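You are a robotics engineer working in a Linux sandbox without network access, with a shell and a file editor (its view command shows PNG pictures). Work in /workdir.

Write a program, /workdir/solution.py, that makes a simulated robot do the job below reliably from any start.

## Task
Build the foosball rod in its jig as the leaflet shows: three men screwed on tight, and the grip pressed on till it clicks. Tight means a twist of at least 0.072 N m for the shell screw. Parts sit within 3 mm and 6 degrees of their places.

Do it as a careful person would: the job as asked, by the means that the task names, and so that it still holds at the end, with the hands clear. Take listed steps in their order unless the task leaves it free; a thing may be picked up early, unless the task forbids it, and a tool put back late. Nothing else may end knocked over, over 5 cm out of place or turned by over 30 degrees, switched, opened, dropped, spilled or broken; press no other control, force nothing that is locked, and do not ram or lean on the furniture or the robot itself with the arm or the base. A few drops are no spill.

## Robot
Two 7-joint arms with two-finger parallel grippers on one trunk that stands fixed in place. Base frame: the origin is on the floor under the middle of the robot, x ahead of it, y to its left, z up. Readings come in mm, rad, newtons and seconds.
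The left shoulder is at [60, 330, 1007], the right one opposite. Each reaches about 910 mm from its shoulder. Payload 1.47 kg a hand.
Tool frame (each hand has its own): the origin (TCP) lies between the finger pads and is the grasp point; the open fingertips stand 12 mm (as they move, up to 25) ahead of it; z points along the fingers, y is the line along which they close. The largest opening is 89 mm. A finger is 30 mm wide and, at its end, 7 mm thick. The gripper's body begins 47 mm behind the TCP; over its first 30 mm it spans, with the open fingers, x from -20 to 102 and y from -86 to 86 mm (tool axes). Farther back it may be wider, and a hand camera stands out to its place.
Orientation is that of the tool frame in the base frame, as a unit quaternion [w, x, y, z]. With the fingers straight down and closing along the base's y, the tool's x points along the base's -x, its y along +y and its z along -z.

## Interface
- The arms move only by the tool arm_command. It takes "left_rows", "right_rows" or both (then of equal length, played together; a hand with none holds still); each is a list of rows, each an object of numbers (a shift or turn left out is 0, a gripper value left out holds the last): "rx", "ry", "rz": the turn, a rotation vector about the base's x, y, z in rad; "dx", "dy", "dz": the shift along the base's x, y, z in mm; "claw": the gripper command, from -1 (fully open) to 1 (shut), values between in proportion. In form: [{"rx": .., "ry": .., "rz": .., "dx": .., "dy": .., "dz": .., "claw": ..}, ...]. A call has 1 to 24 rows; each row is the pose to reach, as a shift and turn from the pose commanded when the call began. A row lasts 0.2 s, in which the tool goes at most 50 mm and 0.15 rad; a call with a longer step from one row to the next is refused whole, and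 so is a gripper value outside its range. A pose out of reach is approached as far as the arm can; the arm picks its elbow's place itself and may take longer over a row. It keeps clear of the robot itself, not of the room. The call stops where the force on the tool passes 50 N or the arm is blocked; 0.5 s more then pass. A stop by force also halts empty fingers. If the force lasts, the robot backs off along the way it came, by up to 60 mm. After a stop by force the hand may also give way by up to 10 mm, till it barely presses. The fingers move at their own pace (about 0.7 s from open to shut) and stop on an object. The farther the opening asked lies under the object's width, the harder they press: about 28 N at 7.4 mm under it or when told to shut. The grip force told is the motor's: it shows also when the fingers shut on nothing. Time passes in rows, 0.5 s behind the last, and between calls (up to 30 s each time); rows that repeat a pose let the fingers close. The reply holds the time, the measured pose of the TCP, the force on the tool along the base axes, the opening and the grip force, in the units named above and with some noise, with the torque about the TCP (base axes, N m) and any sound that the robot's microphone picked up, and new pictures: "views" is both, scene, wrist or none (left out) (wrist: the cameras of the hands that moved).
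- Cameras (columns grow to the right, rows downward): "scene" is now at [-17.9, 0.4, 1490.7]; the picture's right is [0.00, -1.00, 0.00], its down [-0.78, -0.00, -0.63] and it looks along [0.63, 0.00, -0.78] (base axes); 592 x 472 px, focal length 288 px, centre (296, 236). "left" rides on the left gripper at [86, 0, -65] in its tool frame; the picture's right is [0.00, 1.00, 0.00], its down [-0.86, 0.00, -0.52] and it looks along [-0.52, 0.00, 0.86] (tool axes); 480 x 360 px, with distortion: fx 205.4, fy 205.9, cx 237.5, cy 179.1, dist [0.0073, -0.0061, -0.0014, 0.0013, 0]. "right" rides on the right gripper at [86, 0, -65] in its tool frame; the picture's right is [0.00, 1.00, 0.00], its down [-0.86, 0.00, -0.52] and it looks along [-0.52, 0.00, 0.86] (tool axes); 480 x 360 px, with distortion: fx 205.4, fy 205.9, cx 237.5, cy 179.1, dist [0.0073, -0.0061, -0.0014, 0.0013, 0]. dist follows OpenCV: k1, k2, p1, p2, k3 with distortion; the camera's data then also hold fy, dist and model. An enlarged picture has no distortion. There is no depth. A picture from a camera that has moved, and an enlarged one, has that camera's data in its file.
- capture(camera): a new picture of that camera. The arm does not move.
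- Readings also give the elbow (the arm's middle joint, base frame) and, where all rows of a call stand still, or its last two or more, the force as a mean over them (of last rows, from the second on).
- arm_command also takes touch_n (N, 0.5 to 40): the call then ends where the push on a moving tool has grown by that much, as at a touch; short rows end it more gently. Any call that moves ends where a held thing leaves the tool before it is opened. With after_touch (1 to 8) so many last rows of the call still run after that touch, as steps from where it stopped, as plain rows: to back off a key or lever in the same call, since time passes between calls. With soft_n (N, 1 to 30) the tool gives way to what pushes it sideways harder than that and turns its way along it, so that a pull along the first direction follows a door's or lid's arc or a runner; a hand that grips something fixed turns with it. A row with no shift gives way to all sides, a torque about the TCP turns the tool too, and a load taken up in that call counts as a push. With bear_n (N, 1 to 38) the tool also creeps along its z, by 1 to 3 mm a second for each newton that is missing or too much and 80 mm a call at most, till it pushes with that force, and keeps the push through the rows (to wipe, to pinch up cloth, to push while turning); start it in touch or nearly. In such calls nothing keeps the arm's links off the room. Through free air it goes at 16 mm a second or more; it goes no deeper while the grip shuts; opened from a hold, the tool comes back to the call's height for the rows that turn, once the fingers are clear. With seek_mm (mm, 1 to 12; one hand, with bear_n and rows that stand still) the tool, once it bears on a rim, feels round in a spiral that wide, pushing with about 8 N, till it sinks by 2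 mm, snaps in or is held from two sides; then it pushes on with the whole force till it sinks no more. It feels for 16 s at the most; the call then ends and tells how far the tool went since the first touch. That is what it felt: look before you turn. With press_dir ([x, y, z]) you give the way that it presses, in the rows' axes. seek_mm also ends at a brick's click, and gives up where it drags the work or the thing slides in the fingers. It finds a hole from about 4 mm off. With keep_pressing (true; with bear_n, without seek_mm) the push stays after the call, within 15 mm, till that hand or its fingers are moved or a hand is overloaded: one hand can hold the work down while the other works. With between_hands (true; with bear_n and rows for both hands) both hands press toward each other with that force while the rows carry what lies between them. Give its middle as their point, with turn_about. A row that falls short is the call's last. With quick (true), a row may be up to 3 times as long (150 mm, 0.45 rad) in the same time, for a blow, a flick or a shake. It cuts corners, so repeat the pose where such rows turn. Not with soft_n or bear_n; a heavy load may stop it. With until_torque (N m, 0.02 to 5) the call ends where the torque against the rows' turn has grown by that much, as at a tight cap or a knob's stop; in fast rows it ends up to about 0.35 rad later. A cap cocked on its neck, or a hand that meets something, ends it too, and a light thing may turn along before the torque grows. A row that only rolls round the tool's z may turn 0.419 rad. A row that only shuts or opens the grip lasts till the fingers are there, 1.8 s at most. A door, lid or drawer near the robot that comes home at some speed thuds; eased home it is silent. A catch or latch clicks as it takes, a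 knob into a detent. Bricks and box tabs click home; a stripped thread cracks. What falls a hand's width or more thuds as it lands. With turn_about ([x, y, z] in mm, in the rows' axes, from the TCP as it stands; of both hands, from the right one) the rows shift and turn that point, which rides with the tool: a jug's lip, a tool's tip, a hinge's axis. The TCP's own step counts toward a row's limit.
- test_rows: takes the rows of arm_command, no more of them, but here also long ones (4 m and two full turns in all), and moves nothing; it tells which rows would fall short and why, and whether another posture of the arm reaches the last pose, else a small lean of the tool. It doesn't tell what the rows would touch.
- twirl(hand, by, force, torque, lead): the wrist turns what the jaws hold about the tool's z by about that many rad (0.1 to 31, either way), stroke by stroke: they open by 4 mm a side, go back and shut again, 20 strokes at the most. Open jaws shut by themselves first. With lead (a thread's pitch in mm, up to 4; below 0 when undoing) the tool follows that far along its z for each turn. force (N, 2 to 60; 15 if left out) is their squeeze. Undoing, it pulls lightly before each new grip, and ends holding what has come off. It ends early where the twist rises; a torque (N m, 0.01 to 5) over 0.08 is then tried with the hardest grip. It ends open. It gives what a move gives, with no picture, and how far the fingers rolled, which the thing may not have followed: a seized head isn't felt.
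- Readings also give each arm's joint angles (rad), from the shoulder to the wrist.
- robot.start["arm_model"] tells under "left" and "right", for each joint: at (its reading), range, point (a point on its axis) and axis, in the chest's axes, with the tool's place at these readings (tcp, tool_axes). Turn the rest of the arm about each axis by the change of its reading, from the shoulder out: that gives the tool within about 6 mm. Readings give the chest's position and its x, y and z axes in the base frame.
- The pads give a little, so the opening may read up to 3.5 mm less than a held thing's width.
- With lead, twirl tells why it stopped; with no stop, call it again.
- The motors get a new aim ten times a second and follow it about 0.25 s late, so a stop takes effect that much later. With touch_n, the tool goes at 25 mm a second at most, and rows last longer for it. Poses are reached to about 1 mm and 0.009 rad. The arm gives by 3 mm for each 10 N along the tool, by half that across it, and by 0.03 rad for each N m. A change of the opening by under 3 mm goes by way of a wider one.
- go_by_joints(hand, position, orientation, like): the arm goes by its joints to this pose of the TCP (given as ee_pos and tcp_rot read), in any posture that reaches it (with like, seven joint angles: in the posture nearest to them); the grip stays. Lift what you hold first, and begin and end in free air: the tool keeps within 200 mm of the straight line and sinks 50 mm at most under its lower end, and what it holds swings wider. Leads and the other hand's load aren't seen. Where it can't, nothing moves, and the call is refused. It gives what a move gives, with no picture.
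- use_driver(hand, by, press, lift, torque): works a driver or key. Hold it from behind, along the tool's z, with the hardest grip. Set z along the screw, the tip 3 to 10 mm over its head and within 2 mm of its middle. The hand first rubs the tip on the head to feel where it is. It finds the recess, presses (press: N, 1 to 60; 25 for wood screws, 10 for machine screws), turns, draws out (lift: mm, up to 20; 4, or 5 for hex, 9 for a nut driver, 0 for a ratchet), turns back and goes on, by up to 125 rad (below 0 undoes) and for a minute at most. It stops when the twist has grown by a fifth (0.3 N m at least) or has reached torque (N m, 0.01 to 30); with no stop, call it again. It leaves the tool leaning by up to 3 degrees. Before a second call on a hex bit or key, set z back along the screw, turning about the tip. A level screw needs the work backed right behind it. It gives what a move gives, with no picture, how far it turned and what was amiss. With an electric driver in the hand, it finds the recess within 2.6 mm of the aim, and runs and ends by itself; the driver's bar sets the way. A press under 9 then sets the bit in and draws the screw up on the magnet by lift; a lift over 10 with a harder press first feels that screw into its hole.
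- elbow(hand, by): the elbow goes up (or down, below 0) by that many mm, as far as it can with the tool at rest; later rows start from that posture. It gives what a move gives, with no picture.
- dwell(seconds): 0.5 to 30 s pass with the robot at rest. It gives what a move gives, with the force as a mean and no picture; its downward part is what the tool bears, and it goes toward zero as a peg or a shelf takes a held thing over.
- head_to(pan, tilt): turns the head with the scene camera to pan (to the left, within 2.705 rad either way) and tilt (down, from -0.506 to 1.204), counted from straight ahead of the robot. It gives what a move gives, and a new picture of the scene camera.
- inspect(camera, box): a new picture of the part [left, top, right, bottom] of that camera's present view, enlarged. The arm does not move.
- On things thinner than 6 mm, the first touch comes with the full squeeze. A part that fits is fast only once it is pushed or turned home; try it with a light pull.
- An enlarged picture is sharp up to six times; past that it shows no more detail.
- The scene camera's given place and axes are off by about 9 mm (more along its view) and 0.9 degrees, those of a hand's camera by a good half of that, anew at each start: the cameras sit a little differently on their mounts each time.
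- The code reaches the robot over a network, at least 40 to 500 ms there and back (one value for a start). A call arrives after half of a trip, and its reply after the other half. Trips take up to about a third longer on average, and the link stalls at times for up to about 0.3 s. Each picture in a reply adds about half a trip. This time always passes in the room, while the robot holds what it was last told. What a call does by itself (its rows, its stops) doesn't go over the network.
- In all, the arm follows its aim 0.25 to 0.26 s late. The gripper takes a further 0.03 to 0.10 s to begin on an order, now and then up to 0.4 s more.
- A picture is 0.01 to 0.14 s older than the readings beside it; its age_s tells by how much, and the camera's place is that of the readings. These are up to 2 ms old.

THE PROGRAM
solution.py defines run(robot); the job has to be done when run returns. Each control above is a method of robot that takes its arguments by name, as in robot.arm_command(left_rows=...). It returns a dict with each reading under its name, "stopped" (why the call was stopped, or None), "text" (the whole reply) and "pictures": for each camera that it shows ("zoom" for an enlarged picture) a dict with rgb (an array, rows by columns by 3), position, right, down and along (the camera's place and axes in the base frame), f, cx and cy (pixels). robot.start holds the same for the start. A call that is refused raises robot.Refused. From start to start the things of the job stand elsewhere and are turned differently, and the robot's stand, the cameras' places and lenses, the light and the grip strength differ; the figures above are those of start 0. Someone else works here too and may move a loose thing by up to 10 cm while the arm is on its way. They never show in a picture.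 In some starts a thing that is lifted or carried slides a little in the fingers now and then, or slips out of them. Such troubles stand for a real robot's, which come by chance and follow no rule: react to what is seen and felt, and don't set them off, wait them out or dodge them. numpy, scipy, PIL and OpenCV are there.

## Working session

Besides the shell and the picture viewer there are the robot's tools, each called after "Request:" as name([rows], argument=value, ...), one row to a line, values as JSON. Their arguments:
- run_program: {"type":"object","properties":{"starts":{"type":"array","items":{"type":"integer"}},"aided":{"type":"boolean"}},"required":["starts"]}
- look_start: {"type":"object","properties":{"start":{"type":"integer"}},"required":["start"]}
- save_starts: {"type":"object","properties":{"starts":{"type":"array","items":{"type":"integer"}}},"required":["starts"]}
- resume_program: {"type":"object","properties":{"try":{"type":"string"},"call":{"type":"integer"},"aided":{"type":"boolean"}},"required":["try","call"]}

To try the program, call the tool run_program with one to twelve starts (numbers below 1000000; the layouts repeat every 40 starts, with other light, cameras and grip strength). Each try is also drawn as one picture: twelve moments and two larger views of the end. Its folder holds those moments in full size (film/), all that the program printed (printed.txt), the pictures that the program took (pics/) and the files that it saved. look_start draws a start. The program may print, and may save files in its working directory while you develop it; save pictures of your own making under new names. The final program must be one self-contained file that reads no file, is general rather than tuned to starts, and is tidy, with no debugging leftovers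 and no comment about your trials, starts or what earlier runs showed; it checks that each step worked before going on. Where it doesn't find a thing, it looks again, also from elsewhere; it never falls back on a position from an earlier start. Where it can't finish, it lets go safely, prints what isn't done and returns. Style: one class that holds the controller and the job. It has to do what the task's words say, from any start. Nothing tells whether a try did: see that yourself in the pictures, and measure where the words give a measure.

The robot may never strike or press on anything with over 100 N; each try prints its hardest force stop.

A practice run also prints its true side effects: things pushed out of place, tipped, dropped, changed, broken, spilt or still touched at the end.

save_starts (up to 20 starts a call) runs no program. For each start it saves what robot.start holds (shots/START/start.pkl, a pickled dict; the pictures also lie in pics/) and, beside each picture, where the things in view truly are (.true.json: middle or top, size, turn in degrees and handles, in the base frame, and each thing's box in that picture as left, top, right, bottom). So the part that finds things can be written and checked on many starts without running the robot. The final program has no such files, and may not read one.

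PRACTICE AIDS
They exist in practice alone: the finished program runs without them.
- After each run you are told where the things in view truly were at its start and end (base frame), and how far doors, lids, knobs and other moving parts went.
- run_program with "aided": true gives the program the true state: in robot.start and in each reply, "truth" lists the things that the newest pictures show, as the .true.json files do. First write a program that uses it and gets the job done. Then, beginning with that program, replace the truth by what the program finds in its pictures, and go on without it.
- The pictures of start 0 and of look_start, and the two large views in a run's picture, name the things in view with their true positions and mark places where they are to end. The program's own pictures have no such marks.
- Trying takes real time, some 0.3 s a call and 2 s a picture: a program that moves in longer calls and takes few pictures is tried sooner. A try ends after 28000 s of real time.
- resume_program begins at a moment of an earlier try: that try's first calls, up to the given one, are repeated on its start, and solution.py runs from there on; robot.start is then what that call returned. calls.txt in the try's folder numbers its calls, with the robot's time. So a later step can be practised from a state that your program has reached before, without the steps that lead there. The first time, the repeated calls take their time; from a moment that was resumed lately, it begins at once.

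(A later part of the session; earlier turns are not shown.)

```bash
cd /workdir/dev; tail -n 32 p4_job.py; echo ------; cat devwrap.py; cat mk.sh; cat xfull.py; cat lg.py; cat x10.py; ls; ls ../runs | tail -30
```

```text
                    if self.jig is not None:
                        self.survey()
                step()
                return True
            except (Trouble, self.robot.Refused) as trouble:
                print(f"{name}: {trouble}")
        return False

    def steps(self):
        right, middle, left = ((name, nest) for name, nest in zip(("right", "middle", "left"), NESTS))
        yield "finding the jig", self.prepare
        for name, nest in (left, middle, right):
            yield f"the {name} back shell", partial(self.seat_shell, "back", nest)
        yield "the rod", self.lay_rod
        for name, nest in (right, middle, left):
            yield f"the {name} front shell", partial(self.seat_shell, "front", nest)
        for name, nest in (middle, left, right):
            yield f"inserting the {name} screw", partial(self.insert_screw, nest)
            yield f"running down the {name} screw", partial(self.run_down, nest)
            yield f"tightening the {name} screw", partial(self.tighten, nest)
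        yield "the grip", self.press_grip

    def run(self):
        steps = list(self.steps())
        while steps and self.attempt(*steps[0]):
            steps.pop(0)
        try:
            self.free_hands()
            self.park(*HANDS)
        except (Trouble, self.robot.Refused) as trouble:
            print(f"clearing the hands: {trouble}")
        print("Not done: " + "; ".join(name for name, _ in steps) if steps else "The rod is built.")
------


# ---- development only
import pickle, sys, time, traceback, json
np.set_printoptions(suppress=True, precision=2, linewidth=200)
def note(*a):
    print(*a, file=LOG); LOG.flush()
class Spy:
    def __init__(s, robot, n=0):
        s.r, s.n, s.start, s.Refused = robot, n, robot.start, robot.Refused
    def __getattr__(s, name):
        f = getattr(s.r, name)
        def g(**k):
            try:
                o = f(**k)
            except s.Refused as e:
                note('   REFUSED', name, e); raise
            s.n += 1
            hs = [h for h in HANDS if (h + '_rows' in k or k.get('hand') == h) and h + '_ee_pos' in o]
            opts = {a: b for a, b in k.items() if 'rows' not in a}
            t = ' '.join(f"{h[0]}x{len(k.get(h+'_rows',[]))} {np.round(o[h+'_ee_pos'],1).tolist()} F{o[h+'_contact_force']} T{o[h+'_ft_torque']} w{o[h+'_gripper_width']} g{o[h+'_grasp_force']}" + (f" q{np.round(o[h+'_joint angles'],2).tolist()}" if len(k.get(h+'_rows',[]))>5 else '') for h in hs)
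            extra = [l for l in o['text'].split('\n') if not l.startswith(('left_', 'right_', 'time:', 'chest', 'head pan', 'stopped', 'left joints allow', 'right joints allow')) and l != o.get('stopped')] if name not in ('inspect', 'capture', 'head_to') else ''
            note(f"   #{s.n} t{o.get('time',0):.0f} {name.replace('arm_command','')} {opts or ''} {t}", 'STOP:' + o['stopped'].replace('the force on the tool changed by as much as was asked','touch')[:160] if o.get('stopped') else '', ' | '.join(extra)[:400])
            return o
        return g
def checkpoint(b, tag=''):
    d = {k: v for k, v in b.__dict__.items() if k not in ('robot','steps')}
    d['readings'] = {k: v for k, v in d['readings'].items() if k != 'pictures'}
    pickle.dump(d, open(f'ck_{b.robot.n}.pkl', 'wb')); note('CHECKPOINT', b.robot.n, tag)
def make_builder(robot, resume=None):
    global LOG
    LOG = open('log.txt', 'w')
    if resume:
        import glob
        b = RodBuilder.__new__(RodBuilder)
        b.__dict__.update(pickle.load(open(glob.glob(f'/workdir/runs/{resume[0]}*/ck_{resume[1]}.pkl')[0], 'rb')))
        b.robot = Spy(robot, resume[1]); b.readings.update(robot.start)
        return b
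    return RodBuilder(Spy(robot))
def debug_fit(view, kind, guess, place, share, b):
    im = view.rgb.copy(); pts, n = outline(view, MODELS[kind], place)
    for p in project(view, apply(place, pts)): cv2.circle(im, tuple(np.round(p*16).astype(int)), 10, (0,255,0), -1, cv2.LINE_AA, 4)
    cv2.imwrite(f'fit_{b.robot.n:04d}.jpg', im[..., ::-1])
    pickle.dump((view, kind, guess, place, b.jig), open(f'fit_{b.robot.n:04d}.pkl', 'wb'))
    d = inverse(guess) @ place
    note(f'FIT {kind} {share:.2f} moved', d[:3,3], np.round(turn_vector(d[:3,:3])*1000).astype(int), 'in jig', np.round(b.in_jig(place[:3,3]),1))
def spy_on(name, after=None, before=None):
    f = getattr(RodBuilder, name)
    def g(b, *a, **k):
        if before: before(b, *a, **k)
        o = f(b, *a, **k)
        if after: after(b, o, *a, **k)
        return o
    setattr(RodBuilder, name, g)
spy_on('refit', lambda b, o, hand, kind, guess, *a, **k: debug_fit(o.view, kind, guess, o.pose, o.share, b))
spy_on('slide_in', lambda b, o, hand, *a, **k: note('SLID short', round(o, 2), b.in_jig(b.held_pose(hand)[:3,3])))
spy_on('feel_height', lambda b, o, *a, **k: note('HEIGHT', round(o, 2)))
spy_on('twist_felt', lambda b, o, hand: note('TWIST', round(o, 3), 'tip', b.in_jig(apply(b.held_pose(hand), DRIVER_TIP)), 'az', round(np.arctan2(b.tool(hand)[1,2], b.tool(hand)[0,2]), 2)))
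spy_on('survey', lambda b, o: note('SURVEY', [(t.kind, *np.round(b.in_jig(middle_of(t))[:2]).astype(int).tolist(), round(float(t.share), 2)) for t in b.things if not t.done and hasattr(t, 'share')], len(b.clutter)))
spy_on('calibrate', lambda b, o, hand: note('CAL', b.jig[:3,3], round(yaw_of(b.jig), 4), b.mount_error[hand]*[1,1,1,1000,1000,1000]))
spy_on('pick', before=lambda b, p: note('PICK', p.thing.kind, p.hand, round(p.cost, 1), 'at', np.round(b.in_jig(middle_of(p.thing))), 'to', np.round(b.in_jig(p.goal[:3,3]))))
spy_on('attempt', before=lambda b, name, step: (checkpoint(b, f'== {name} (real {time.time()-T0:.0f} s)')))
T0 = time.time()
_print = print
def print(*a, **k):
    if 'file' not in k: _print('TROUBLE' if ': ' in str(a[0]) else '', *a, file=LOG); LOG.flush()
    _print(*a, **k)
def run_from(robot, resume=None, first=None, last=None):
    b = make_builder(robot, resume)
    if first or last:
        steps = list(b.steps()); names = [n for n, _ in steps]
        steps = steps[names.index(first) if first else 0:names.index(last)+1 if last else None]
        b.steps = lambda: steps
    try:
        b.run()
    except Exception:
        print(traceback.format_exc())
    return b
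#!/bin/bash
cd /workdir/dev; cat p1_geo.py <(echo; echo) p2_models.py p3_core.py $( [ -f p4_job.py ] && echo p4_job.py ) devwrap.py $1 > ../solution.py; python3 -c "import ast;ast.parse(open('/workdir/solution.py').read())"
def run(robot):
    run_from(robot)
import sys,re,glob
# lg.py RUN [from to [brief]]
for f in sorted(glob.glob(f'/workdir/runs/{sys.argv[1]}*/log.txt')):
  a,b=(int(sys.argv[2]),int(sys.argv[3])) if len(sys.argv)>3 else (0,1e9)
  brief=len(sys.argv)<4 or len(sys.argv)>4
  n=0; print('#####',f)
  for l in open(f):
    m=re.match(r'\s+#(\d+)',l)
    if m: n=int(m.group(1))
    if l.startswith('CHECKPOINT'): n=int(l.split()[1])
    if not a<=n<=b or 'inspect' in l: continue
    if brief and m and not re.search('STOP(?!.*touch)|reach|heard|sound|twirl|seek',l): continue
    l=re.sub(r' T\[[^\]]*\]','',l) if 'twirl' not in l and 'torque' not in l else l
    l=re.sub(r"go_by_joints \{'hand': '(\w+)'.*?\}",r'joints',l)
    l=re.sub(r"'turn_about': \[[^\]]*\]",'',l); l=re.sub(r"'press_dir': \[[^\]]*\]",'',l)
    l=l.replace(', ',',').replace('stopped in ','').replace("; the rest was not run",'').replace("; the commanded pose now lies on the row's line,as far along as the tool got",'')
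    l=re.sub(r'\s+',' ',l).replace('[ ','[')
    print((l.strip() if m else f'[{n}] '+l.strip())[:400 if 'twirl' in l or 'seek' in l or 'SURVEY' in l else 210])
def run(robot):
    b = make_builder(robot, ('028_start2', 364))
    import glob
    b.__dict__.update(pickle.load(open('/workdir/runs/028_start2/ck_364.pkl','rb'))); b.readings.update(robot.start)
    try:
        hand='right'; nest=0
        driver, head = b.find("driver")[0], apply(b.home(nest), HOLE) + UP * HEAD_HEIGHT
        plan=b.plan(driver, [(0, driver.pose)], True, [hand]); span=1.1; heading=outward(hand,head)
        b.pick(plan); b.hold_upright(hand, head, True)
        b.circle(hand, head + UP * 14, heading + span)
        b.look_in_hand(hand)
        head = b.locate_hole(hand, nest) + UP * HEAD_HEIGHT
        def shot(tag):
            v=b.look(hand,head+corners(*[(-12,12)]*3)); im=cv2.resize(v.rgb[90:270,140:340],None,fx=2,fy=2,interpolation=cv2.INTER_CUBIC)
            tip=apply(b.held_pose(hand),DRIVER_TIP)
            for p,c in ((tip,(0,255,0)),(head,(0,255,255))):
                q=(project(v,p)-(140,90)+.5)*2-.5; cv2.circle(im,tuple(np.round(q).astype(int)),2,c,-1)
            cv2.putText(im,tag,(5,20),0,0.6,(255,255,0)); cv2.imwrite(f'shot_{b.robot.n}.png',im[...,::-1])
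            t=b.tool(hand); az=np.arctan2(t[1,2],t[0,2]); d=turn(-UP*az)@(tip-head)
            tr=[(x['centre'],x['yaw'],x['tilt']) for x in b.readings.get('truth',[]) if 'driver' in x['name'] or 'shell screw' in x['name'] and abs(x['centre'][0]-624)<5]
            note('SHOT',tag,'tip-head (fwd,left,up)',d,'az %.2f pitch %.3f'%(az,t[2,2]),'F',turn(-UP*az)@b.force(hand),'T',turn(-UP*az)@b.readings[hand+'_ft_torque'],tr)
        b.circle(hand, head + UP * 4, heading + span)
        b.settle(hand, driving_pose(driver.in_hand, head + UP * 3, heading + span), 0.4, apply(driver.in_hand, DRIVER_TIP))
        shot('above'); checkpoint(b,'above')
        b.nudge(hand, -UP * 10, step=1, touch_n=3); shot('touch')
        b.call('arm_command',right_rows=[dict(dz=0)]*5,bear_n=10,press_dir=[0,0,-1],keep_pressing=True); shot('press')
        for i in range(9):
            tool=b.tool(hand)
            b.call('arm_command',right_rows=[dict(rz=-0.025*(k+1)) for k in range(8)],bear_n=10,press_dir=[0,0,-1],keep_pressing=True,turn_about=(apply(b.held_pose(hand), DRIVER_TIP) - tool[:3, 3]).tolist())
            shot(f'turn{i}')
            if b.readings[hand+'_ft_torque'][2]>0.12: break
    except Exception:
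        print(traceback.format_exc())
a1.py
a2.py
a3.py
a4.py
a5.py
a6.py
a7.py
a8.py
base.py
cal26.pkl
devwrap.py
e1.py
e2.py
e3.py
geo.py
lay.py
lg.py
m.png
m1.png
mk.sh
mont.py
off.py
p1_geo.py
p2_models.py
p3_core.py
p3_old.py
p4_job.py
p4_old.py
r1.py
s1.py
s10.py
s2.py
s3.py
s4.py
s5.py
s6.py
s7.py
s8.py
s9.py
t1.py
t2.py
t3.py
x1.py
x10.py
x2.py
x3.py
x4.py
x5.py
x6.py
x7.py
x8.py
x9.py
xfull.py
010_start2
011_start2
012_start2
013_start2
014_start2
015_start2
016_start2
017_start2
018_start2
019_start2
020_start2
021_start2
022_start2
023_start2
023_start40
023_start41
023_start43
023_start44
023_start45
023_start46
023_start47
023_start48
023_start49
024_start2
025_start2
026_start2
027_start0
028_start2
028_start4
029_start2
```

```bash
cd /workdir; python3 dev/lg.py 028_start2 323 420 b | cut -c1-260
```

```text
##### /workdir/runs/028_start2/log.txt
[323] CHECKPOINT 323 == running down the middle screw (real 583 s)
[325] FIT front 0.85 moved [-0.62 0.83 -0.01] [0 0 0] in jig [-0.6 0.8 13.1]
[328] HEIGHT 0.47
#341 t504 twirl {'hand': 'right','by': 30,'lead': 0.6} rx0 [623.8,-129.8,812.7] F[0.3,0.7,-0.4] T[0.01,0.0,0.01] w16.0 g0.1 fingers rolled: 18.85 | strokes: 7
[347] HEIGHT 5.85
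#359 t567 twirl {'hand': 'right','by': 12,'lead': 0.01} rx0 [623.3,-130.6,809.5] F[-0.7,0.7,-0.4] T[0.0,0.0,0.0] w15.7 g0.0 fingers rolled: 12.008 | strokes: 5
[364] HEIGHT 4.18
[364] CHECKPOINT 364 == tightening the middle screw (real 800 s)
[364] PICK driver right 1.1 at [-160. -113. -2.] to [-162. -75. -5.]
[368] FIT driver 0.88 moved [-2.34 -1.12 -0.64] [0 -2 9] in jig [-160.7 -77.2 -5.5]
[379] FIT driver 0.91 moved [-0.54 0.61 -1.6 ] [0 5 0] in jig [-17.7 1.4 145.9]
[380] FIT front 0.80 moved [0.17 -0.03 0. ] [0 0 10] in jig [0.2 -0. 13.1]
[391] TWIST 0.008 tip [-15.21 -0.02 29.05] az 0.54
[396] TWIST 0.016 tip [-16.52 -1.48 28.66] az -0.36
[401] TWIST 0.016 tip [-16.97 -1.99 28.75] az -0.76
[404] FIT driver 0.89 moved [-0.33 -0.02 -0.32] [0 -2 3] in jig [-19.4 1.5 146.9]
[405] FIT front 0.76 moved [0.93 0.84 0. ] [0 0 6] in jig [0.9 0.8 13.1]
[419] TWIST -0.013 tip [-12.98 1.05 28.81] az 0.54
```

```bash
cd /workdir; python3 dev/lg.py 028_start2 364 700 b | cut -c1-240 | head -120; python3 dev/lg.py 028_start4 294 700 b | cut -c1-200 | head -60
```

```text
##### /workdir/runs/028_start2/log.txt
[364] HEIGHT 4.18
[364] CHECKPOINT 364 == tightening the middle screw (real 800 s)
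[364] PICK driver right 1.1 at [-160. -113. -2.] to [-162. -75. -5.]
[368] FIT driver 0.88 moved [-2.34 -1.12 -0.64] [0 -2 9] in jig [-160.7 -77.2 -5.5]
[379] FIT driver 0.91 moved [-0.54 0.61 -1.6 ] [0 5 0] in jig [-17.7 1.4 145.9]
[380] FIT front 0.80 moved [0.17 -0.03 0. ] [0 0 10] in jig [0.2 -0. 13.1]
[391] TWIST 0.008 tip [-15.21 -0.02 29.05] az 0.54
[396] TWIST 0.016 tip [-16.52 -1.48 28.66] az -0.36
[401] TWIST 0.016 tip [-16.97 -1.99 28.75] az -0.76
[404] FIT driver 0.89 moved [-0.33 -0.02 -0.32] [0 -2 3] in jig [-19.4 1.5 146.9]
[405] FIT front 0.76 moved [0.93 0.84 0. ] [0 0 6] in jig [0.9 0.8 13.1]
[419] TWIST -0.013 tip [-12.98 1.05 28.81] az 0.54
[424] TWIST -0.003 tip [-14.12 -2.22 28.65] az -0.37
[429] TWIST 0.011 tip [-15.83 -1.58 28.4 ] az -0.75
[432] FIT driver 0.73 moved [-1.74 0.49 0.03] [0 12 5] in jig [-17.6 -0. 148.2]
[433] FIT front 0.84 moved [0.79 0.83 0. ] [0 0 11] in jig [0.8 0.8 13.1]
[445] TWIST 0.004 tip [-15.55 -0.42 29.87] az 0.54
[450] TWIST -0.001 tip [-16.16 -2.07 30.04] az -0.36
[455] TWIST 0.012 tip [-17.25 -2.55 29.75] az -0.76
[458] FIT driver 0.83 moved [0.17 0.04 -0.28] [0 -2 1] in jig [-18.4 0.4 145.7]
[459] FIT front 0.89 moved [0.91 0.61 0. ] [0 0 12] in jig [0.9 0.6 13.1]
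[467] TWIST -0.002 tip [-15.93 0.11 29.13] az 0.54
[472] TWIST 0.008 tip [-16.57 -1.94 28.93] az -0.36
[477] TWIST 0.013 tip [-17.44 -1.71 28.8 ] az -0.76
[480] FIT driver 0.90 moved [0.16 -0.2 -0.5 ] [0 -10 1] in jig [-19.2 -0.3 145.4]
[481] FIT front 0.89 moved [0.88 0.8 0. ] [0 0 12] in jig [0.9 0.8 13.1]
[492] TWIST -0.004 tip [-13.37 0.88 28.32] az 0.54
[497] TWIST 0.019 tip [-14.52 -2.1 28.03] az -0.37
[502] TWIST 0.021 tip [-16.29 -0.89 27.97] az -0.76
[505] FIT driver 0.61 moved [-5.87 0.91 1. ] [0 45 -10] in jig [-16.8 0.1 152.7]
[506] FIT front 0.90 moved [0.92 0.44 0. ] [0 0 13] in jig [0.9 0.4 13.1]
[523] TWIST 0.016 tip [-13.74 0.32 32.4 ] az 0.54
[528] TWIST 0.013 tip [-15.81 1.46 28.08] az -0.37
[533] TWIST -0.005 tip [-14.86 0.67 28.18] az -0.76
[536] FIT driver 0.72 moved [-4.88 -0.19 1.5 ] [0 -8 -6] in jig [-17.8 -1.7 151.5]
[537] FIT front 0.67 moved [1.06 0.92 0. ] [0 0 14] in jig [1.1 0.9 13.1]
[546] TWIST 0.015 tip [-12.6 -0.67 32.43] az 0.54
[551] TWIST 0.022 tip [-14.09 -3.9 32.17] az -0.37
[556] TWIST 0.03 tip [-15.56 -3.23 32.09] az -0.76
[559] FIT driver 0.51 moved [-1.72 0.29 -2.42] [0 31 0] in jig [-18.5 2.9 149.1]
[562] TROUBLE tightening the middle screw: the screwdriver has shifted in the fingers
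[572] SURVEY [('driver',-162,-107,0.89),('grip',72,-392,1.0),('screw',-181,116,0.83),('screw',86,-12,0.66)] 7529
[572] PICK driver right 1.1 at [-162. -107. -2.] to [-165. -69. -5.]
[575] FIT driver 0.90 moved [-2.01 -1.25 -0.6 ] [0 -2 10] in jig [-163.7 -70.8 -5.4]
[588] FIT driver 0.92 moved [-0.85 0.03 -1.56] [0 8 0] in jig [-18.3 1.4 146.6]
[589] FIT front 0.69 moved [0.45 1.14 0. ] [0 0 22] in jig [0.5 1.1 13.1]
[597] TWIST -0.009 tip [-15.79 1.34 27.72] az 0.54
#598 t963 {'bear_n': 10,,'keep_pressing': True,,'until_torque': 0.1} rx23 [611.2,-127.5,950.0] F[-0.9,-0.4,0.9] T[-0.01,-0.02,0.01] w33.3 g28.6 q[0.59,0.53,0.12,2.24,0.91,-1.1,-0.36] STOP:row 17 (right hand): t
[602] TWIST 0.022 tip [-16.05 -0.51 27.86] az -0.1
#603 t970 {'bear_n': 10,,'keep_pressing': True,,'until_torque': 0.1} rx17 [611.7,-125.1,949.9] F[0.8,-0.5,1.0] T[0.0,-0.1,0.0] w33.3 g28.0 q[0.66,0.62,0.13,2.03,1.2,-1.16,-0.51] STOP:row 6 (right hand): the tor
[607] TWIST 0.024 tip [-15.6 -0.76 27.81] az -0.28
#608 t976 {'bear_n': 10,,'keep_pressing': True,,'until_torque': 0.1} rx12 [612.0,-124.7,949.7] F[-0.5,0.1,-0.1] T[0.0,0.02,-0.01] w33.3 g27.6 q[0.68,0.68,0.13,1.92,1.31,-1.2,-0.58] STOP:row 3 (right hand): the 
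[612] TWIST 0.035 tip [-15.94 -1.55 27.62] az -0.36
#613 t982 {'bear_n': 10,,'keep_pressing': True,,'until_torque': 0.1} rx10 [612.2,-122.0,949.7] F[0.1,0.6,0.1] T[0.03,-0.01,0.01] w33.3 g28.1 q[0.7,0.76,0.13,1.75,1.44,-1.27,-0.67] STOP:row 4 (right hand): the t
[617] TWIST 0.011 tip [-15.86 -1.82 27.72] az -0.47
#618 t988 {'bear_n': 10,,'keep_pressing': True,,'until_torque': 0.1} rx8 [612.9,-120.3,949.7] F[-1.1,0.2,0.7] T[0.03,0.01,0.03] w33.3 g27.7 q[0.71,0.83,0.14,1.62,1.51,-1.32,-0.74] STOP:row 3 (right hand): the t
[622] TWIST 0.022 tip [-16.14 -1.96 27.76] az -0.55
#623 t994 {'bear_n': 10,,'keep_pressing': True,,'until_torque': 0.1} rx6 [613.9,-118.9,949.6] F[-0.1,1.0,1.0] T[-0.04,0.01,0.04] w33.3 g27.6 q[0.72,0.9,0.14,1.48,1.58,-1.37,-0.82] STOP:row 3 (right hand): the t
[627] TWIST 0.021 tip [-16.06 -2.25 27.7 ] az -0.63
#628 t999 {'bear_n': 10,,'keep_pressing': True,,'until_torque': 0.1} rx4 [614.3,-118.1,949.6] F[-0.3,1.2,0.3] T[-0.02,-0.04,0.04] w33.3 g27.8 STOP:row 3 (right hand): the torque grew by the amount asked; the co
[632] TWIST 0.032 tip [-15.94 -2.41 27.76] az -0.67
#633 t1005 {'bear_n': 10,,'keep_pressing': True,,'until_torque': 0.1} rx3 [614.5,-117.3,949.5] F[0.0,-0.4,0.5] T[0.0,-0.02,0.04] w33.3 g27.7 STOP:row 3 (right hand): the torque grew by the amount asked; the com
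[637] TWIST 0.014 tip [-16.34 -2.71 27.71] az -0.74
[640] FIT driver 0.90 moved [-0.85 0.32 0.44] [0 -9 0] in jig [-18.2 -0.3 146.4]
[641] FIT front 0.64 moved [0.7 0.42 0. ] [0 0 3] in jig [0.7 0.4 13.1]
#646 t1026 {'bear_n': 10,,'keep_pressing': True,,'until_torque': 0.1} rx23 [614.3,-139.3,949.3] F[-0.4,-0.4,-0.4] T[-0.05,-0.01,-0.06] w33.3 g27.6 q[-0.14,0.56,0.11,2.21,-1.0,-1.05,0.28] STOP:row 17 (right hand
[650] TWIST 0.031 tip [-15.46 1.39 28.39] az 0.83
#651 t1032 {'bear_n': 10,,'keep_pressing': True,,'until_torque': 0.1} rx23 [613.4,-137.5,949.4] F[-0.6,0.9,0.7] T[-0.1,0.01,-0.03] w33.3 g27.8 q[-0.12,0.54,0.12,2.25,-0.92,-1.04,0.23] STOP:row 3 (right hand): t
[655] TWIST 0.003 tip [-15.27 1.8 28.35] az 0.79
#656 t1037 {'bear_n': 10,,'keep_pressing': True,,'until_torque': 0.1} rx23 [612.8,-136.7,949.4] F[0.4,0.7,-0.7] T[0.07,-0.07,-0.01] w33.3 g27.6 q[-0.1,0.52,0.12,2.29,-0.84,-1.04,0.19] STOP:row 3 (right hand): t
[660] TWIST 0.026 tip [-14.78 1.94 28.41] az 0.75
#661 t1043 {'bear_n': 10,,'keep_pressing': True,,'until_torque': 0.1} rx23 [612.0,-135.7,949.3] F[1.2,-0.2,0.2] T[0.06,-0.08,0.04] w33.3 g27.9 q[-0.09,0.51,0.13,2.32,-0.78,-1.04,0.15] STOP:row 3 (right hand): t
[665] TWIST 0.023 tip [-15.04 1.76 28.3 ] az 0.73
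#666 t1048 {'bear_n': 10,,'keep_pressing': True,,'until_torque': 0.1} rx23 [611.6,-135.0,949.3] F[-0.5,-0.2,0.1] T[-0.1,-0.07,-0.06] w33.3 g28.1 q[-0.07,0.5,0.13,2.34,-0.72,-1.05,0.12] STOP:row 3 (right hand): 
[670] TWIST -0.005 tip [-14.16 1.5 28.38] az 0.7
#671 t1054 {'bear_n': 10,,'keep_pressing': True,,'until_torque': 0.1} rx23 [611.1,-133.3,949.3] F[0.4,0.1,0.0] T[-0.13,0.01,-0.04] w33.3 g28.2 q[-0.04,0.48,0.13,2.37,-0.64,-1.05,0.08] STOP:row 3 (right hand): t
[675] TWIST 0.009 tip [-14.39 1.6 28.36] az 0.66
#676 t1059 {'bear_n': 10,,'keep_pressing': True,,'until_torque': 0.1} rx23 [610.8,-132.0,949.3] F[0.2,1.4,0.4] T[-0.01,-0.12,-0.01] w33.3 g27.7 q[-0.02,0.48,0.14,2.39,-0.56,-1.05,0.05] STOP:row 3 (right hand): 
[680] TWIST -0.005 tip [-14.03 1.55 28.37] az 0.62
#681 t1065 {'bear_n': 10,,'keep_pressing': True,,'until_torque': 0.1} rx23 [610.1,-130.8,949.2] F[1.2,0.6,0.3] T[0.05,-0.1,0.01] w33.3 g27.5 q[0.0,0.47,0.14,2.41,-0.5,-1.06,0.02] STOP:row 3 (right hand): the to
[685] TWIST 0.019 tip [-13.88 1.88 28.43] az 0.6
#686 t1070 {'bear_n': 10,,'keep_pressing': True,,'until_torque': 0.1} rx23 [610.0,-130.3,949.2] F[-0.5,-0.2,-0.3] T[-0.02,0.01,-0.01] w33.3 g27.8 q[0.03,0.46,0.15,2.42,-0.43,-1.06,-0.0] STOP:row 3 (right hand):
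[690] TWIST -0.005 tip [-14.06 1.87 28.34] az 0.56
#691 t1076 {'bear_n': 10,,'keep_pressing': True,,'until_torque': 0.1} rx23 [609.3,-129.0,949.2] F[0.0,-1.9,-0.2] T[-0.25,0.0,-0.07] w33.3 g27.7 q[0.05,0.46,0.15,2.44,-0.36,-1.07,-0.03] STOP:row 3 (right hand): 
[695] TWIST 0.015 tip [-13.85 1.87 28.42] az 0.53
#696 t1081 {'bear_n': 10,,'keep_pressing': True,,'until_torque': 0.1} rx23 [609.2,-127.0,949.1] F[0.3,-0.2,1.2] T[-0.19,-0.04,-0.07] w33.3 g28.2 q[0.09,0.45,0.16,2.45,-0.27,-1.07,-0.07] STOP:row 3 (right hand):
[700] TWIST -0.012 tip [-13.43 1.83 28.4 ] az 0.49
##### /workdir/runs/028_start4/log.txt
[294] HEIGHT -0.11
[294] CHECKPOINT 294 == inserting the middle screw (real 546 s)
[294] PICK screw right 0.0 at [-195. 139. -1.] to [-19. 0. 17.]
[298] FIT screw 0.53 moved [-0. 0.44 -0.13] [0 0 0] in jig [-195.2 138.9 -18. ]
[298] TROUBLE inserting the middle screw: the screw is not where it was
[303] SURVEY [('driver',-167,-88,0.65),('grip',69,-479,0.92),('screw',80,235,0.62),('screw',-195,138,0.57),('screw',-208,387,0.54)] 7529
[303] PICK screw left 0.0 at [-208. 387. -1.] to [-19. 0. 17.]
[306] FIT screw 0.59 moved [-0.01 0.19 0.16] [0 0 0] in jig [-208. 387.1 -18. ]
[306] TROUBLE inserting the middle screw: the screw is not where it was
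[311] SURVEY [('driver',-167,-88,0.69),('grip',69,-479,0.91),('screw',81,235,0.59),('screw',-195,139,0.55),('screw',-208,387,0.52)] 7529
[311] PICK screw left 0.1 at [81. 235. -1.] to [-19. 0. 17.]
[314] FIT screw 0.80 moved [0.02 -0.28 1.69] [0 0 0] in jig [78.8 235. -18. ]
[325] FIT screw 0.42 moved [-0.79 0.19 0.06] [0 168 60] in jig [-19.2 -0.1 31.8]
[325] TROUBLE inserting the middle screw: the screw has shifted in the fingers
[336] SURVEY [('driver',-167,-88,0.7),('grip',69,-479,0.91),('screw',-195,139,0.57),('screw',-208,387,0.53),('screw',79,235,0.53)] 7529
[336] PICK screw left 0.0 at [79. 235. -1.] to [-19. 0. 17.]
[339] FIT screw 0.97 moved [0.02 -0.27 1.69] [0 0 0] in jig [77.4 235. -18. ]
[351] FIT screw 0.40 moved [-0.4 -0.36 -0.07] [0 168 12] in jig [-18.8 -0.7 31.6]
[351] TROUBLE inserting the middle screw: the screw has shifted in the fingers
[362] SURVEY [('driver',-167,-88,0.69),('grip',69,-479,0.91),('screw',-208,387,0.57),('screw',-195,138,0.54)] 7529
[362] PICK screw left 1.0 at [-195. 138. -1.] to [-19. 0. 17.]
[365] FIT screw 0.59 moved [-0.02 0.23 -0.18] [0 0 0] in jig [-194.8 138.3 -18. ]
[365] TROUBLE inserting the middle screw: the screw is not where it was
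[367] TROUBLE Not done: inserting the middle screw; running down the middle screw; tightening the middle screw; inserting the left screw; running down the left screw; tightening the left screw; insert
```

```bash
cd /workdir; python3 dev/lg.py 029_start2 380 420 | cut -c1-330; ls runs/028_start2 runs/028_start4 | head -150 | tr '\n' ' '; ls runs/
```

```text
##### /workdir/runs/029_start2/log.txt
[380] FIT driver 0.89 moved [-0.79 0.83 -1.43] [0 2 6] in jig [-17.6 1.2 146. ]
[381] FIT front 0.77 moved [-0.03 0.1 0. ] [0 0 8] in jig [-0. 0.1 13.1]
#382 t604 rx4 [623.0,-143.9,956.4] F[0.6,0.1,-0.5] w33.5 g27.4
#383 t605 rx2 [621.4,-144.8,954.8] F[0.5,0.5,0.4] w33.5 g27.3
#384 t606 rx2 [621.9,-144.6,954.0] F[0.1,0.3,-0.9] w33.5 g27.5
#385 t607 rx2 [621.8,-143.4,953.9] F[-0.2,0.2,-0.2] w33.5 g28.2
#386 t608 rx2 [621.9,-144.5,953.6] F[1.2,0.1,-1.0] w33.5 g27.9
[387] SHOT above tip-head (fwd,left,up) [-0.21 0.19 2.64] az 1.45 pitch -0.266 F [0.25 -1.18 -1. ] T [0.02 0. 0.03] [([624.0,-130.0,776.0],-33.0,0),([623.0,-135.0,892.0],-94.0,86)]
[387] CHECKPOINT 387 above
#388 t610 {'touch_n': 3} rx11 [622.1,-143.9,951.6] F[-0.1,-0.4,0.5] w33.5 g28.3 q[-0.08,1.01,-0.06,1.21,-1.74,-1.43,0.94] STOP:row 6 (right hand): touch
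[389] SHOT touch tip-head (fwd,left,up) [0.6 -0.12 0.65] az 1.45 pitch -0.265 F [-0.41 0.05 0.5 ] T [-0.05 -0.07 0. ] [([624.0,-130.0,776.0],-33.0,0),([624.0,-134.0,889.0],-93.0,86)]
#390 t612 {'bear_n': 10,,'keep_pressing': True} rx5 [621.9,-144.1,951.5] F[-0.6,-0.7,9.2] w33.5 g28.2
[391] SHOT press tip-head (fwd,left,up) [0.91 -0.28 0.6 ] az 1.45 pitch -0.261 F [-0.77 0.51 9.2 ] T [0.03 0.02 0.01] [([624.0,-130.0,776.0],-33.0,0),([624.0,-134.0,889.0],-92.0,86)]
#392 t614 {'bear_n': 10,,'keep_pressing': True,} rx8 [619.5,-143.3,951.4] F[-0.8,0.7,9.7] w33.5 g27.9 q[-0.1,0.81,-0.04,1.62,-1.58,-1.26,0.75]
[393] SHOT turn0 tip-head (fwd,left,up) [1.04 -0.74 0.5 ] az 1.24 pitch -0.262 F [0.41 0.98 9.7 ] T [0.03 -0.34 0. ] [([624.0,-130.0,776.0],-33.0,0),([623.0,-134.0,889.0],-104.0,86)]
#394 t616 {'bear_n': 10,,'keep_pressing': True,} rx8 [617.5,-141.6,951.4] F[-1.7,0.1,8.0] w33.5 g28.0 q[-0.1,0.67,-0.02,1.92,-1.35,-1.14,0.57]
[395] SHOT turn1 tip-head (fwd,left,up) [1.76 -0.84 0.49] az 1.05 pitch -0.262 F [-0.76 1.52 8. ] T [0.15 -0.22 0.02] [([624.0,-130.0,776.0],-33.0,0),([623.0,-133.0,889.0],-117.0,86)]
#396 t619 {'bear_n': 10,,'keep_pressing': True,} rx8 [614.6,-139.7,950.5] F[-0.3,-0.1,9.0] w33.5 g28.1 q[-0.05,0.55,0.0,2.18,-1.03,-1.07,0.36]
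[397] SHOT turn2 tip-head (fwd,left,up) [1.58 -1.35 -0.4 ] az 0.84 pitch -0.262 F [-0.27 0.16 9. ] T [-0.02 -0.13 0.01] [([624.0,-130.0,776.0],-34.0,0),([622.0,-133.0,888.0],-124.0,86)]
#398 t621 {'bear_n': 10,,'keep_pressing': True,} rx8 [613.5,-138.3,950.7] F[-0.1,-1.3,9.6] w33.5 g28.3 q[0.05,0.47,0.02,2.37,-0.65,-1.04,0.19]
[399] SHOT turn3 tip-head (fwd,left,up) [2.22 -1.63 -0.16] az 0.64 pitch -0.259 F [-0.86 -0.98 9.6 ] T [-0.05 0.04 -0.01] [([624.0,-130.0,776.0],-46.0,0),([622.0,-132.0,888.0],-139.0,86)]
#400 t623 {'bear_n': 10,,'keep_pressing': True,} rx8 [611.6,-135.0,950.5] F[-0.5,-1.5,8.9] w33.5 g27.8 q[0.21,0.43,0.04,2.46,-0.22,-1.06,0.04]
[401] SHOT turn4 tip-head (fwd,left,up) [2.77 -1.37 -0.31] az 0.45 pitch -0.257 F [-1.1 -1.14 8.9 ] T [-0.11 0.03 0.03] [([624.0,-130.0,776.0],-57.0,0),([621.0,-131.0,888.0],-144.0,86)]
#402 t626 {'bear_n': 10,,'keep_pressing': True,} rx8 [611.6,-132.8,950.4] F[0.3,-1.0,9.6] w33.5 g28.2 q[0.38,0.43,0.07,2.46,0.23,-1.06,-0.09]
[403] SHOT turn5 tip-head (fwd,left,up) [2.89 -1.68 -0.46] az 0.24 pitch -0.260 F [0.06 -1.04 9.6 ] T [-0.28 -0.08 -0.01] [([624.0,-130.0,776.0],-69.0,0),([621.0,-131.0,888.0],-160.0,86)]
#404 t628 {'bear_n': 10,,'keep_pressing': True,} rx8 [611.4,-129.8,950.4] F[-0.8,-2.3,10.2] w33.5 g27.9 q[0.53,0.47,0.09,2.36,0.65,-1.07,-0.23]
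[405] SHOT turn6 tip-head (fwd,left,up) [2.94 -1.06 -0.48] az 0.04 pitch -0.261 F [-0.89 -2.27 10.2 ] T [-0.34 0. -0.02] [([624.0,-130.0,776.0],-80.0,0),([621.0,-130.0,888.0],-171.0,86)]
#406 t630 {'bear_n': 10,,'keep_pressing': True,} rx8 [610.7,-126.8,950.2] F[-1.5,-2.2,10.8] w33.5 g27.2 q[0.64,0.56,0.1,2.18,1.01,-1.11,-0.39]
[407] SHOT turn7 tip-head (fwd,left,up) [2.76 -0.97 -0.6 ] az -0.16 pitch -0.256 F [-1.13 -2.41 10.8 ] T [-0.44 0.03 -0.01] [([624.0,-130.0,776.0],-92.0,0),([621.0,-129.0,888.0],180.0,86)]
#408 t633 {'bear_n': 10,,'keep_pressing': True,} rx8 [611.5,-124.9,950.3] F[-0.7,-1.9,9.6] w33.5 g27.4 q[0.7,0.67,0.11,1.93,1.31,-1.19,-0.56]
[409] SHOT turn8 tip-head (fwd,left,up) [3.21 -0.74 -0.48] az -0.36 pitch -0.254 F [0.01 -2.02 9.6 ] T [-0.4 -0.12 -0.01] [([624.0,-130.0,776.0],-103.0,0),([621.0,-129.0,888.0],164.0,86)]
runs/028_start2: calls.txt ck_0.pkl ck_100.pkl ck_147.pkl ck_183.pkl ck_217.pkl ck_250.pkl ck_301.pkl ck_323.pkl ck_364.pkl ck_54.pkl ck_738.pkl ck_77.pkl film film.png fit_0057.jpg fit_0057.pkl fit_0068.jpg fit_0068.pkl fit_0077.jpg fit_0077.pkl fit_0082.jpg fit_0082.pkl fit_0091.jpg fit_0091.pkl fit_0100.jpg fit_0100.pkl fit_0105.jpg fit_0105.pkl fit_0123.jpg fit_0123.pkl fit_0132.jpg fit_0132.pkl fit_0147.jpg fit_0147.pkl fit_0151.jpg fit_0151.pkl fit_0167.jpg fit_0167.pkl fit_0183.jpg fit_0183.pkl fit_0189.jpg fit_0189.pkl fit_0200.jpg fit_0200.pkl fit_0214.jpg fit_0214.pkl fit_0221.jpg fit_0221.pkl fit_0233.jpg fit_0233.pkl fit_0247.jpg fit_0247.pkl fit_0254.jpg fit_0254.pkl fit_0272.jpg fit_0272.pkl fit_0282.jpg fit_0282.pkl fit_0298.jpg fit_0298.pkl fit_0305.jpg fit_0305.pkl fit_0318.jpg fit_0318.pkl fit_0319.jpg fit_0319.pkl fit_0325.jpg fit_0325.pkl fit_0368.jpg fit_0368.pkl fit_0379.jpg fit_0379.pkl fit_0380.jpg fit_0380.pkl fit_0404.jpg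 fit_0404.pkl fit_0405.jpg fit_0405.pkl fit_0432.jpg fit_0432.pkl fit_0433.jpg fit_0433.pkl fit_0458.jpg fit_0458.pkl fit_0459.jpg fit_0459.pkl fit_0480.jpg fit_0480.pkl fit_0481.jpg fit_0481.pkl fit_0505.jpg fit_0505.pkl fit_0506.jpg fit_0506.pkl fit_0536.jpg fit_0536.pkl fit_0537.jpg fit_0537.pkl fit_0559.jpg fit_0559.pkl fit_0575.jpg fit_0575.pkl fit_0588.jpg fit_0588.pkl fit_0589.jpg fit_0589.pkl fit_0640.jpg fit_0640.pkl fit_0641.jpg fit_0641.pkl fit_0708.jpg fit_0708.pkl fit_0709.jpg fit_0709.pkl fit_0742.jpg fit_0742.pkl fit_0753.jpg fit_0753.pkl fit_0767.jpg fit_0767.pkl fit_0777.jpg fit_0777.pkl fit_0778.jpg fit_0778.pkl fit_0792.jpg fit_0792.pkl fit_0800.jpg fit_0800.pkl fit_0810.jpg fit_0810.pkl fit_0823.jpg fit_0823.pkl log.txt pics printed.txt solution.py  runs/028_start4: calls.txt ck_0.pkl ck_105.pkl ck_143.pkl ck_181.pkl ck_209.pkl ck_254.pkl ck_294.pkl ck_55.pkl ck_83.pkl 003_start0
004_start0
005_start26
006_start26
007_start26
008_start0
008_start1
008_start2
008_start3
008_start4
008_start5
008_start6
008_start7
008_start8
008_start9
009_start2
010_start2
011_start2
012_start2
013_start2
014_start2
015_start2
016_start2
017_start2
018_start2
019_start2
020_start2
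021_start2
022_start2
023_start2
023_start40
023_start41
023_start43
023_start44
023_start45
023_start46
023_start47
023_start48
023_start49
024_start2
025_start2
026_start2
027_start0
028_start2
028_start4
029_start2
```

```bash
cd /workdir; sed -i "s/^    l=re.sub(r' T.*$//" dev/lg.py; python3 dev/lg.py 028_start2 696 745 | cut -c1-230; tail -30 runs/028_start2/printed.txt; tail -5 runs/028_start2/calls.txt
```

```text
##### /workdir/runs/028_start2/log.txt
#696 t1081 {'bear_n': 10,,'keep_pressing': True,,'until_torque': 0.1} rx23 [609.2,-127.0,949.1] F[0.3,-0.2,1.2] T[-0.19,-0.04,-0.07] w33.3 g28.2 q[0.09,0.45,0.16,2.45,-0.27,-1.07,-0.07] STOP:row 3 (right hand):
#697 t1082 dwell {'seconds': 0.5}
#698 t1083 dwell {'seconds': 0.5}
#699 t1084 dwell {'seconds': 0.5}
#700 t1085 dwell {'seconds': 0.5}
[700] TWIST -0.012 tip [-13.43 1.83 28.4 ] az 0.49
#701 t1086 {'bear_n': 10,,'keep_pressing': True,,'until_torque': 0.1} rx23 [608.7,-125.7,948.9] F[-0.3,-0.1,1.1] T[-0.09,-0.02,0.0] w33.3 g27.7 q[0.12,0.45,0.16,2.46,-0.19,-1.08,-0.09] STOP:row 3 (right hand): 
#702 t1088 dwell {'seconds': 0.5}
#703 t1089 dwell {'seconds': 0.5}
#704 t1090 dwell {'seconds': 0.5}
#705 t1091 dwell {'seconds': 0.5}
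[705] TWIST 0.014 tip [-13.35 2.16 28.26] az 0.46
#706 t1092 rx3 [609.2,-125.6,963.5] F[0.2,-0.6,0.3] T[-0.02,0.02,0.02] w33.3 g27.6
#707 t1095 rx13 [622.7,-144.0,963.8] F[-0.8,0.0,-1.2] T[0.01,0.02,0.01] w32.7 g28.0 q[-0.17,1.0,0.09,1.19,-1.85,-1.37,0.98]
[708] FIT driver 0.88 moved [0.52 -0.16 1.7 ] [0 -32 -2] in jig [-18.5 -2.2 144.9]
[709] FIT front 0.68 moved [0.59 0.64 0. ] [0 0 4] in jig [0.6 0.6 13.1]
#710 t1097 rx4 [622.6,-142.6,955.8] F[1.0,-0.2,-1.7] T[-0.02,0.05,0.0] w32.7 g28.0
#711 t1098 rx2 [622.5,-142.7,954.2] F[0.5,0.7,-0.9] T[-0.03,0.0,0.02] w32.7 g28.0
#712 t1099 rx2 [623.7,-141.9,954.0] F[0.5,0.9,-1.2] T[0.0,0.01,-0.02] w32.7 g27.6
#713 t1100 rx2 [623.8,-142.8,953.9] F[-0.6,-1.0,-0.5] T[0.01,-0.03,0.03] w32.7 g27.9
#714 t1101 rx2 [622.9,-142.6,954.5] F[0.3,-0.5,-0.7] T[-0.04,0.01,0.0] w32.7 g28.1
#715 t1103 {'touch_n': 3} rx11 [622.8,-142.4,950.1] F[0.3,-0.6,-0.5] T[0.04,-0.06,0.04] w32.7 g28.1 q[-0.18,1.02,0.1,1.22,-1.83,-1.36,0.93] STOP:row 6 (right hand): touch
#716 t1108 {'bear_n': 10,,'keep_pressing': True,,'until_torque': 0.1} rx23 [614.2,-137.7,949.1] F[0.4,0.9,8.1] T[0.02,-0.18,-0.01] w32.7 g28.0 q[-0.06,0.49,0.24,2.42,-0.4,-1.08,-0.01]
#717 t1109 dwell {'seconds': 0.5}
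#718 t1110 dwell {'seconds': 0.5}
#719 t1111 dwell {'seconds': 0.5}
#720 t1112 dwell {'seconds': 0.5}
[720] TWIST 0.002 tip [-14.94 0.39 27.79] az 0.54
#721 t1114 {'bear_n': 10,,'keep_pressing': True,,'until_torque': 0.1} rx23 [613.4,-136.2,948.7] F[0.0,-0.1,0.2] T[-0.09,-0.07,0.0] w32.7 g28.0 q[-0.0,0.48,0.24,2.44,-0.26,-1.1,-0.05] STOP:row 3 (right hand): th
#722 t1115 dwell {'seconds': 0.5}
#723 t1116 dwell {'seconds': 0.5}
#724 t1117 dwell {'seconds': 0.5}
#725 t1118 dwell {'seconds': 0.5}
[725] TWIST 0.057 tip [-15.17 0.72 27.41] az 0.48
#726 t1124 {'bear_n': 10,,'keep_pressing': True,} rx24 [612.1,-127.7,948.5] F[-0.7,-1.1,9.6] T[-0.31,0.13,0.31] w32.7 g27.0 q[0.4,0.59,0.31,2.22,0.83,-1.23,-0.4]
#727 t1125 dwell {'seconds': 0.5}
#728 t1126 dwell {'seconds': 0.5}
#729 t1127 dwell {'seconds': 0.5}
#730 t1128 dwell {'seconds': 0.5}
[730] TWIST 0.318 tip [-13.35 -1.26 27.34] az -0.09
#731 t1130 rx4 [612.1,-126.5,966.0] F[-0.5,0.3,-4.9] T[-0.01,0.35,0.11] w32.7 g28.3
#732 t1132 rx8 [611.4,-134.1,999.4] F[0.2,-0.2,-0.2] T[0.01,0.05,-0.03] w32.7 g27.8 q[0.08,0.3,0.29,2.49,0.05,-0.98,-0.11]
#733 t1135 joints rx0 [497.6,-173.5,1016.1] F[-0.6,0.2,-2.0] T[0.01,-0.06,0.0] w32.7 g28.0
#734 t1139 rx16 [484.5,-260.4,819.2] F[0.0,0.0,-1.0] T[-0.04,-0.03,0.02] w32.7 g27.8 q[0.1,0.12,0.0,2.38,0.28,0.66,1.36]
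#735 t1140 rx4 [486.1,-259.5,784.5] F[0.1,0.3,-1.2] T[-0.03,-0.02,0.01] w32.7 g28.6
#736 t1143 {'touch_n': 2.5} rx7 [486.3,-258.2,769.7] F[-0.9,-0.4,0.8] T[-0.06,-0.01,-0.02] w32.7 g28.0 q[0.19,0.25,-0.06,2.38,0.37,0.53,1.28] STOP:row 7 (right hand): touch
#737 t1144 rx1 [486.4,-258.2,769.6] F[0.4,-0.4,0.4] T[-0.03,-0.02,0.02] w40.8 g0.1
#738 t1145 rx5 [486.0,-258.7,814.2] F[0.2,-0.2,-0.6] T[0.02,0.02,0.0] w40.8 g0.1
[738] CHECKPOINT 738 == inserting the left screw (real 1819 s)
[738] PICK screw right 0.3 at [86. -12. -1.] to [-19. 190. 17.]
#739 t1148 rx3 [485.9,-259.2,884.6] F[0.1,-0.3,0.5] T[0.0,0.0,0.0] w40.8 g0.0
#740 t1151 joints rx0 [711.8,-145.6,883.2] F[0.0,0.1,-0.1] T[0.01,-0.04,-0.02] w40.8 g0.1
#741 t1152 rx4 [723.5,-143.9,831.7] F[0.5,-0.6,0.8] T[-0.03,0.0,0.0] w22.7 g0.0
[742] FIT screw 1.00 moved [0.03 1.13 1.02] [0 0 0] in jig [84.9 -10.8 -18. ]
#743 t1154 rx2 [727.3,-141.4,802.8] F[0.7,0.1,-0.1] T[0.0,0.02,-0.04] w22.7 g0.1
#744 t1155 rx2 [727.3,-140.2,801.1] F[0.3,0.4,-0.5] T[-0.01,0.0,0.03] w22.7 g0.1
#745 t1156 {'touch_n': 4} rx4 [729.4,-140.1,784.8] F[0.7,0.0,0.1] T[0.0,-0.02,-0.03] w22.7 g0.1
tightening the middle screw: the screwdriver has shifted in the fingers
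inserting the left screw: the screw has shifted in the fingers
inserting the left screw: the man is not to be seen in his nest
inserting the left screw: the screw is not where it was
inserting the left screw: the screw has shifted in the fingers
inserting the left screw: the screw is not where it was
Not done: inserting the left screw; running down the left screw; tightening the left screw; inserting the right screw; running down the right screw; tightening the right screw; the grip
821 1268.7 s go_by_joints
822 1270.0 s arm_command
823 1270.1 s inspect
824 1271.2 s arm_command
825 1274.4 s go_by_joints
```

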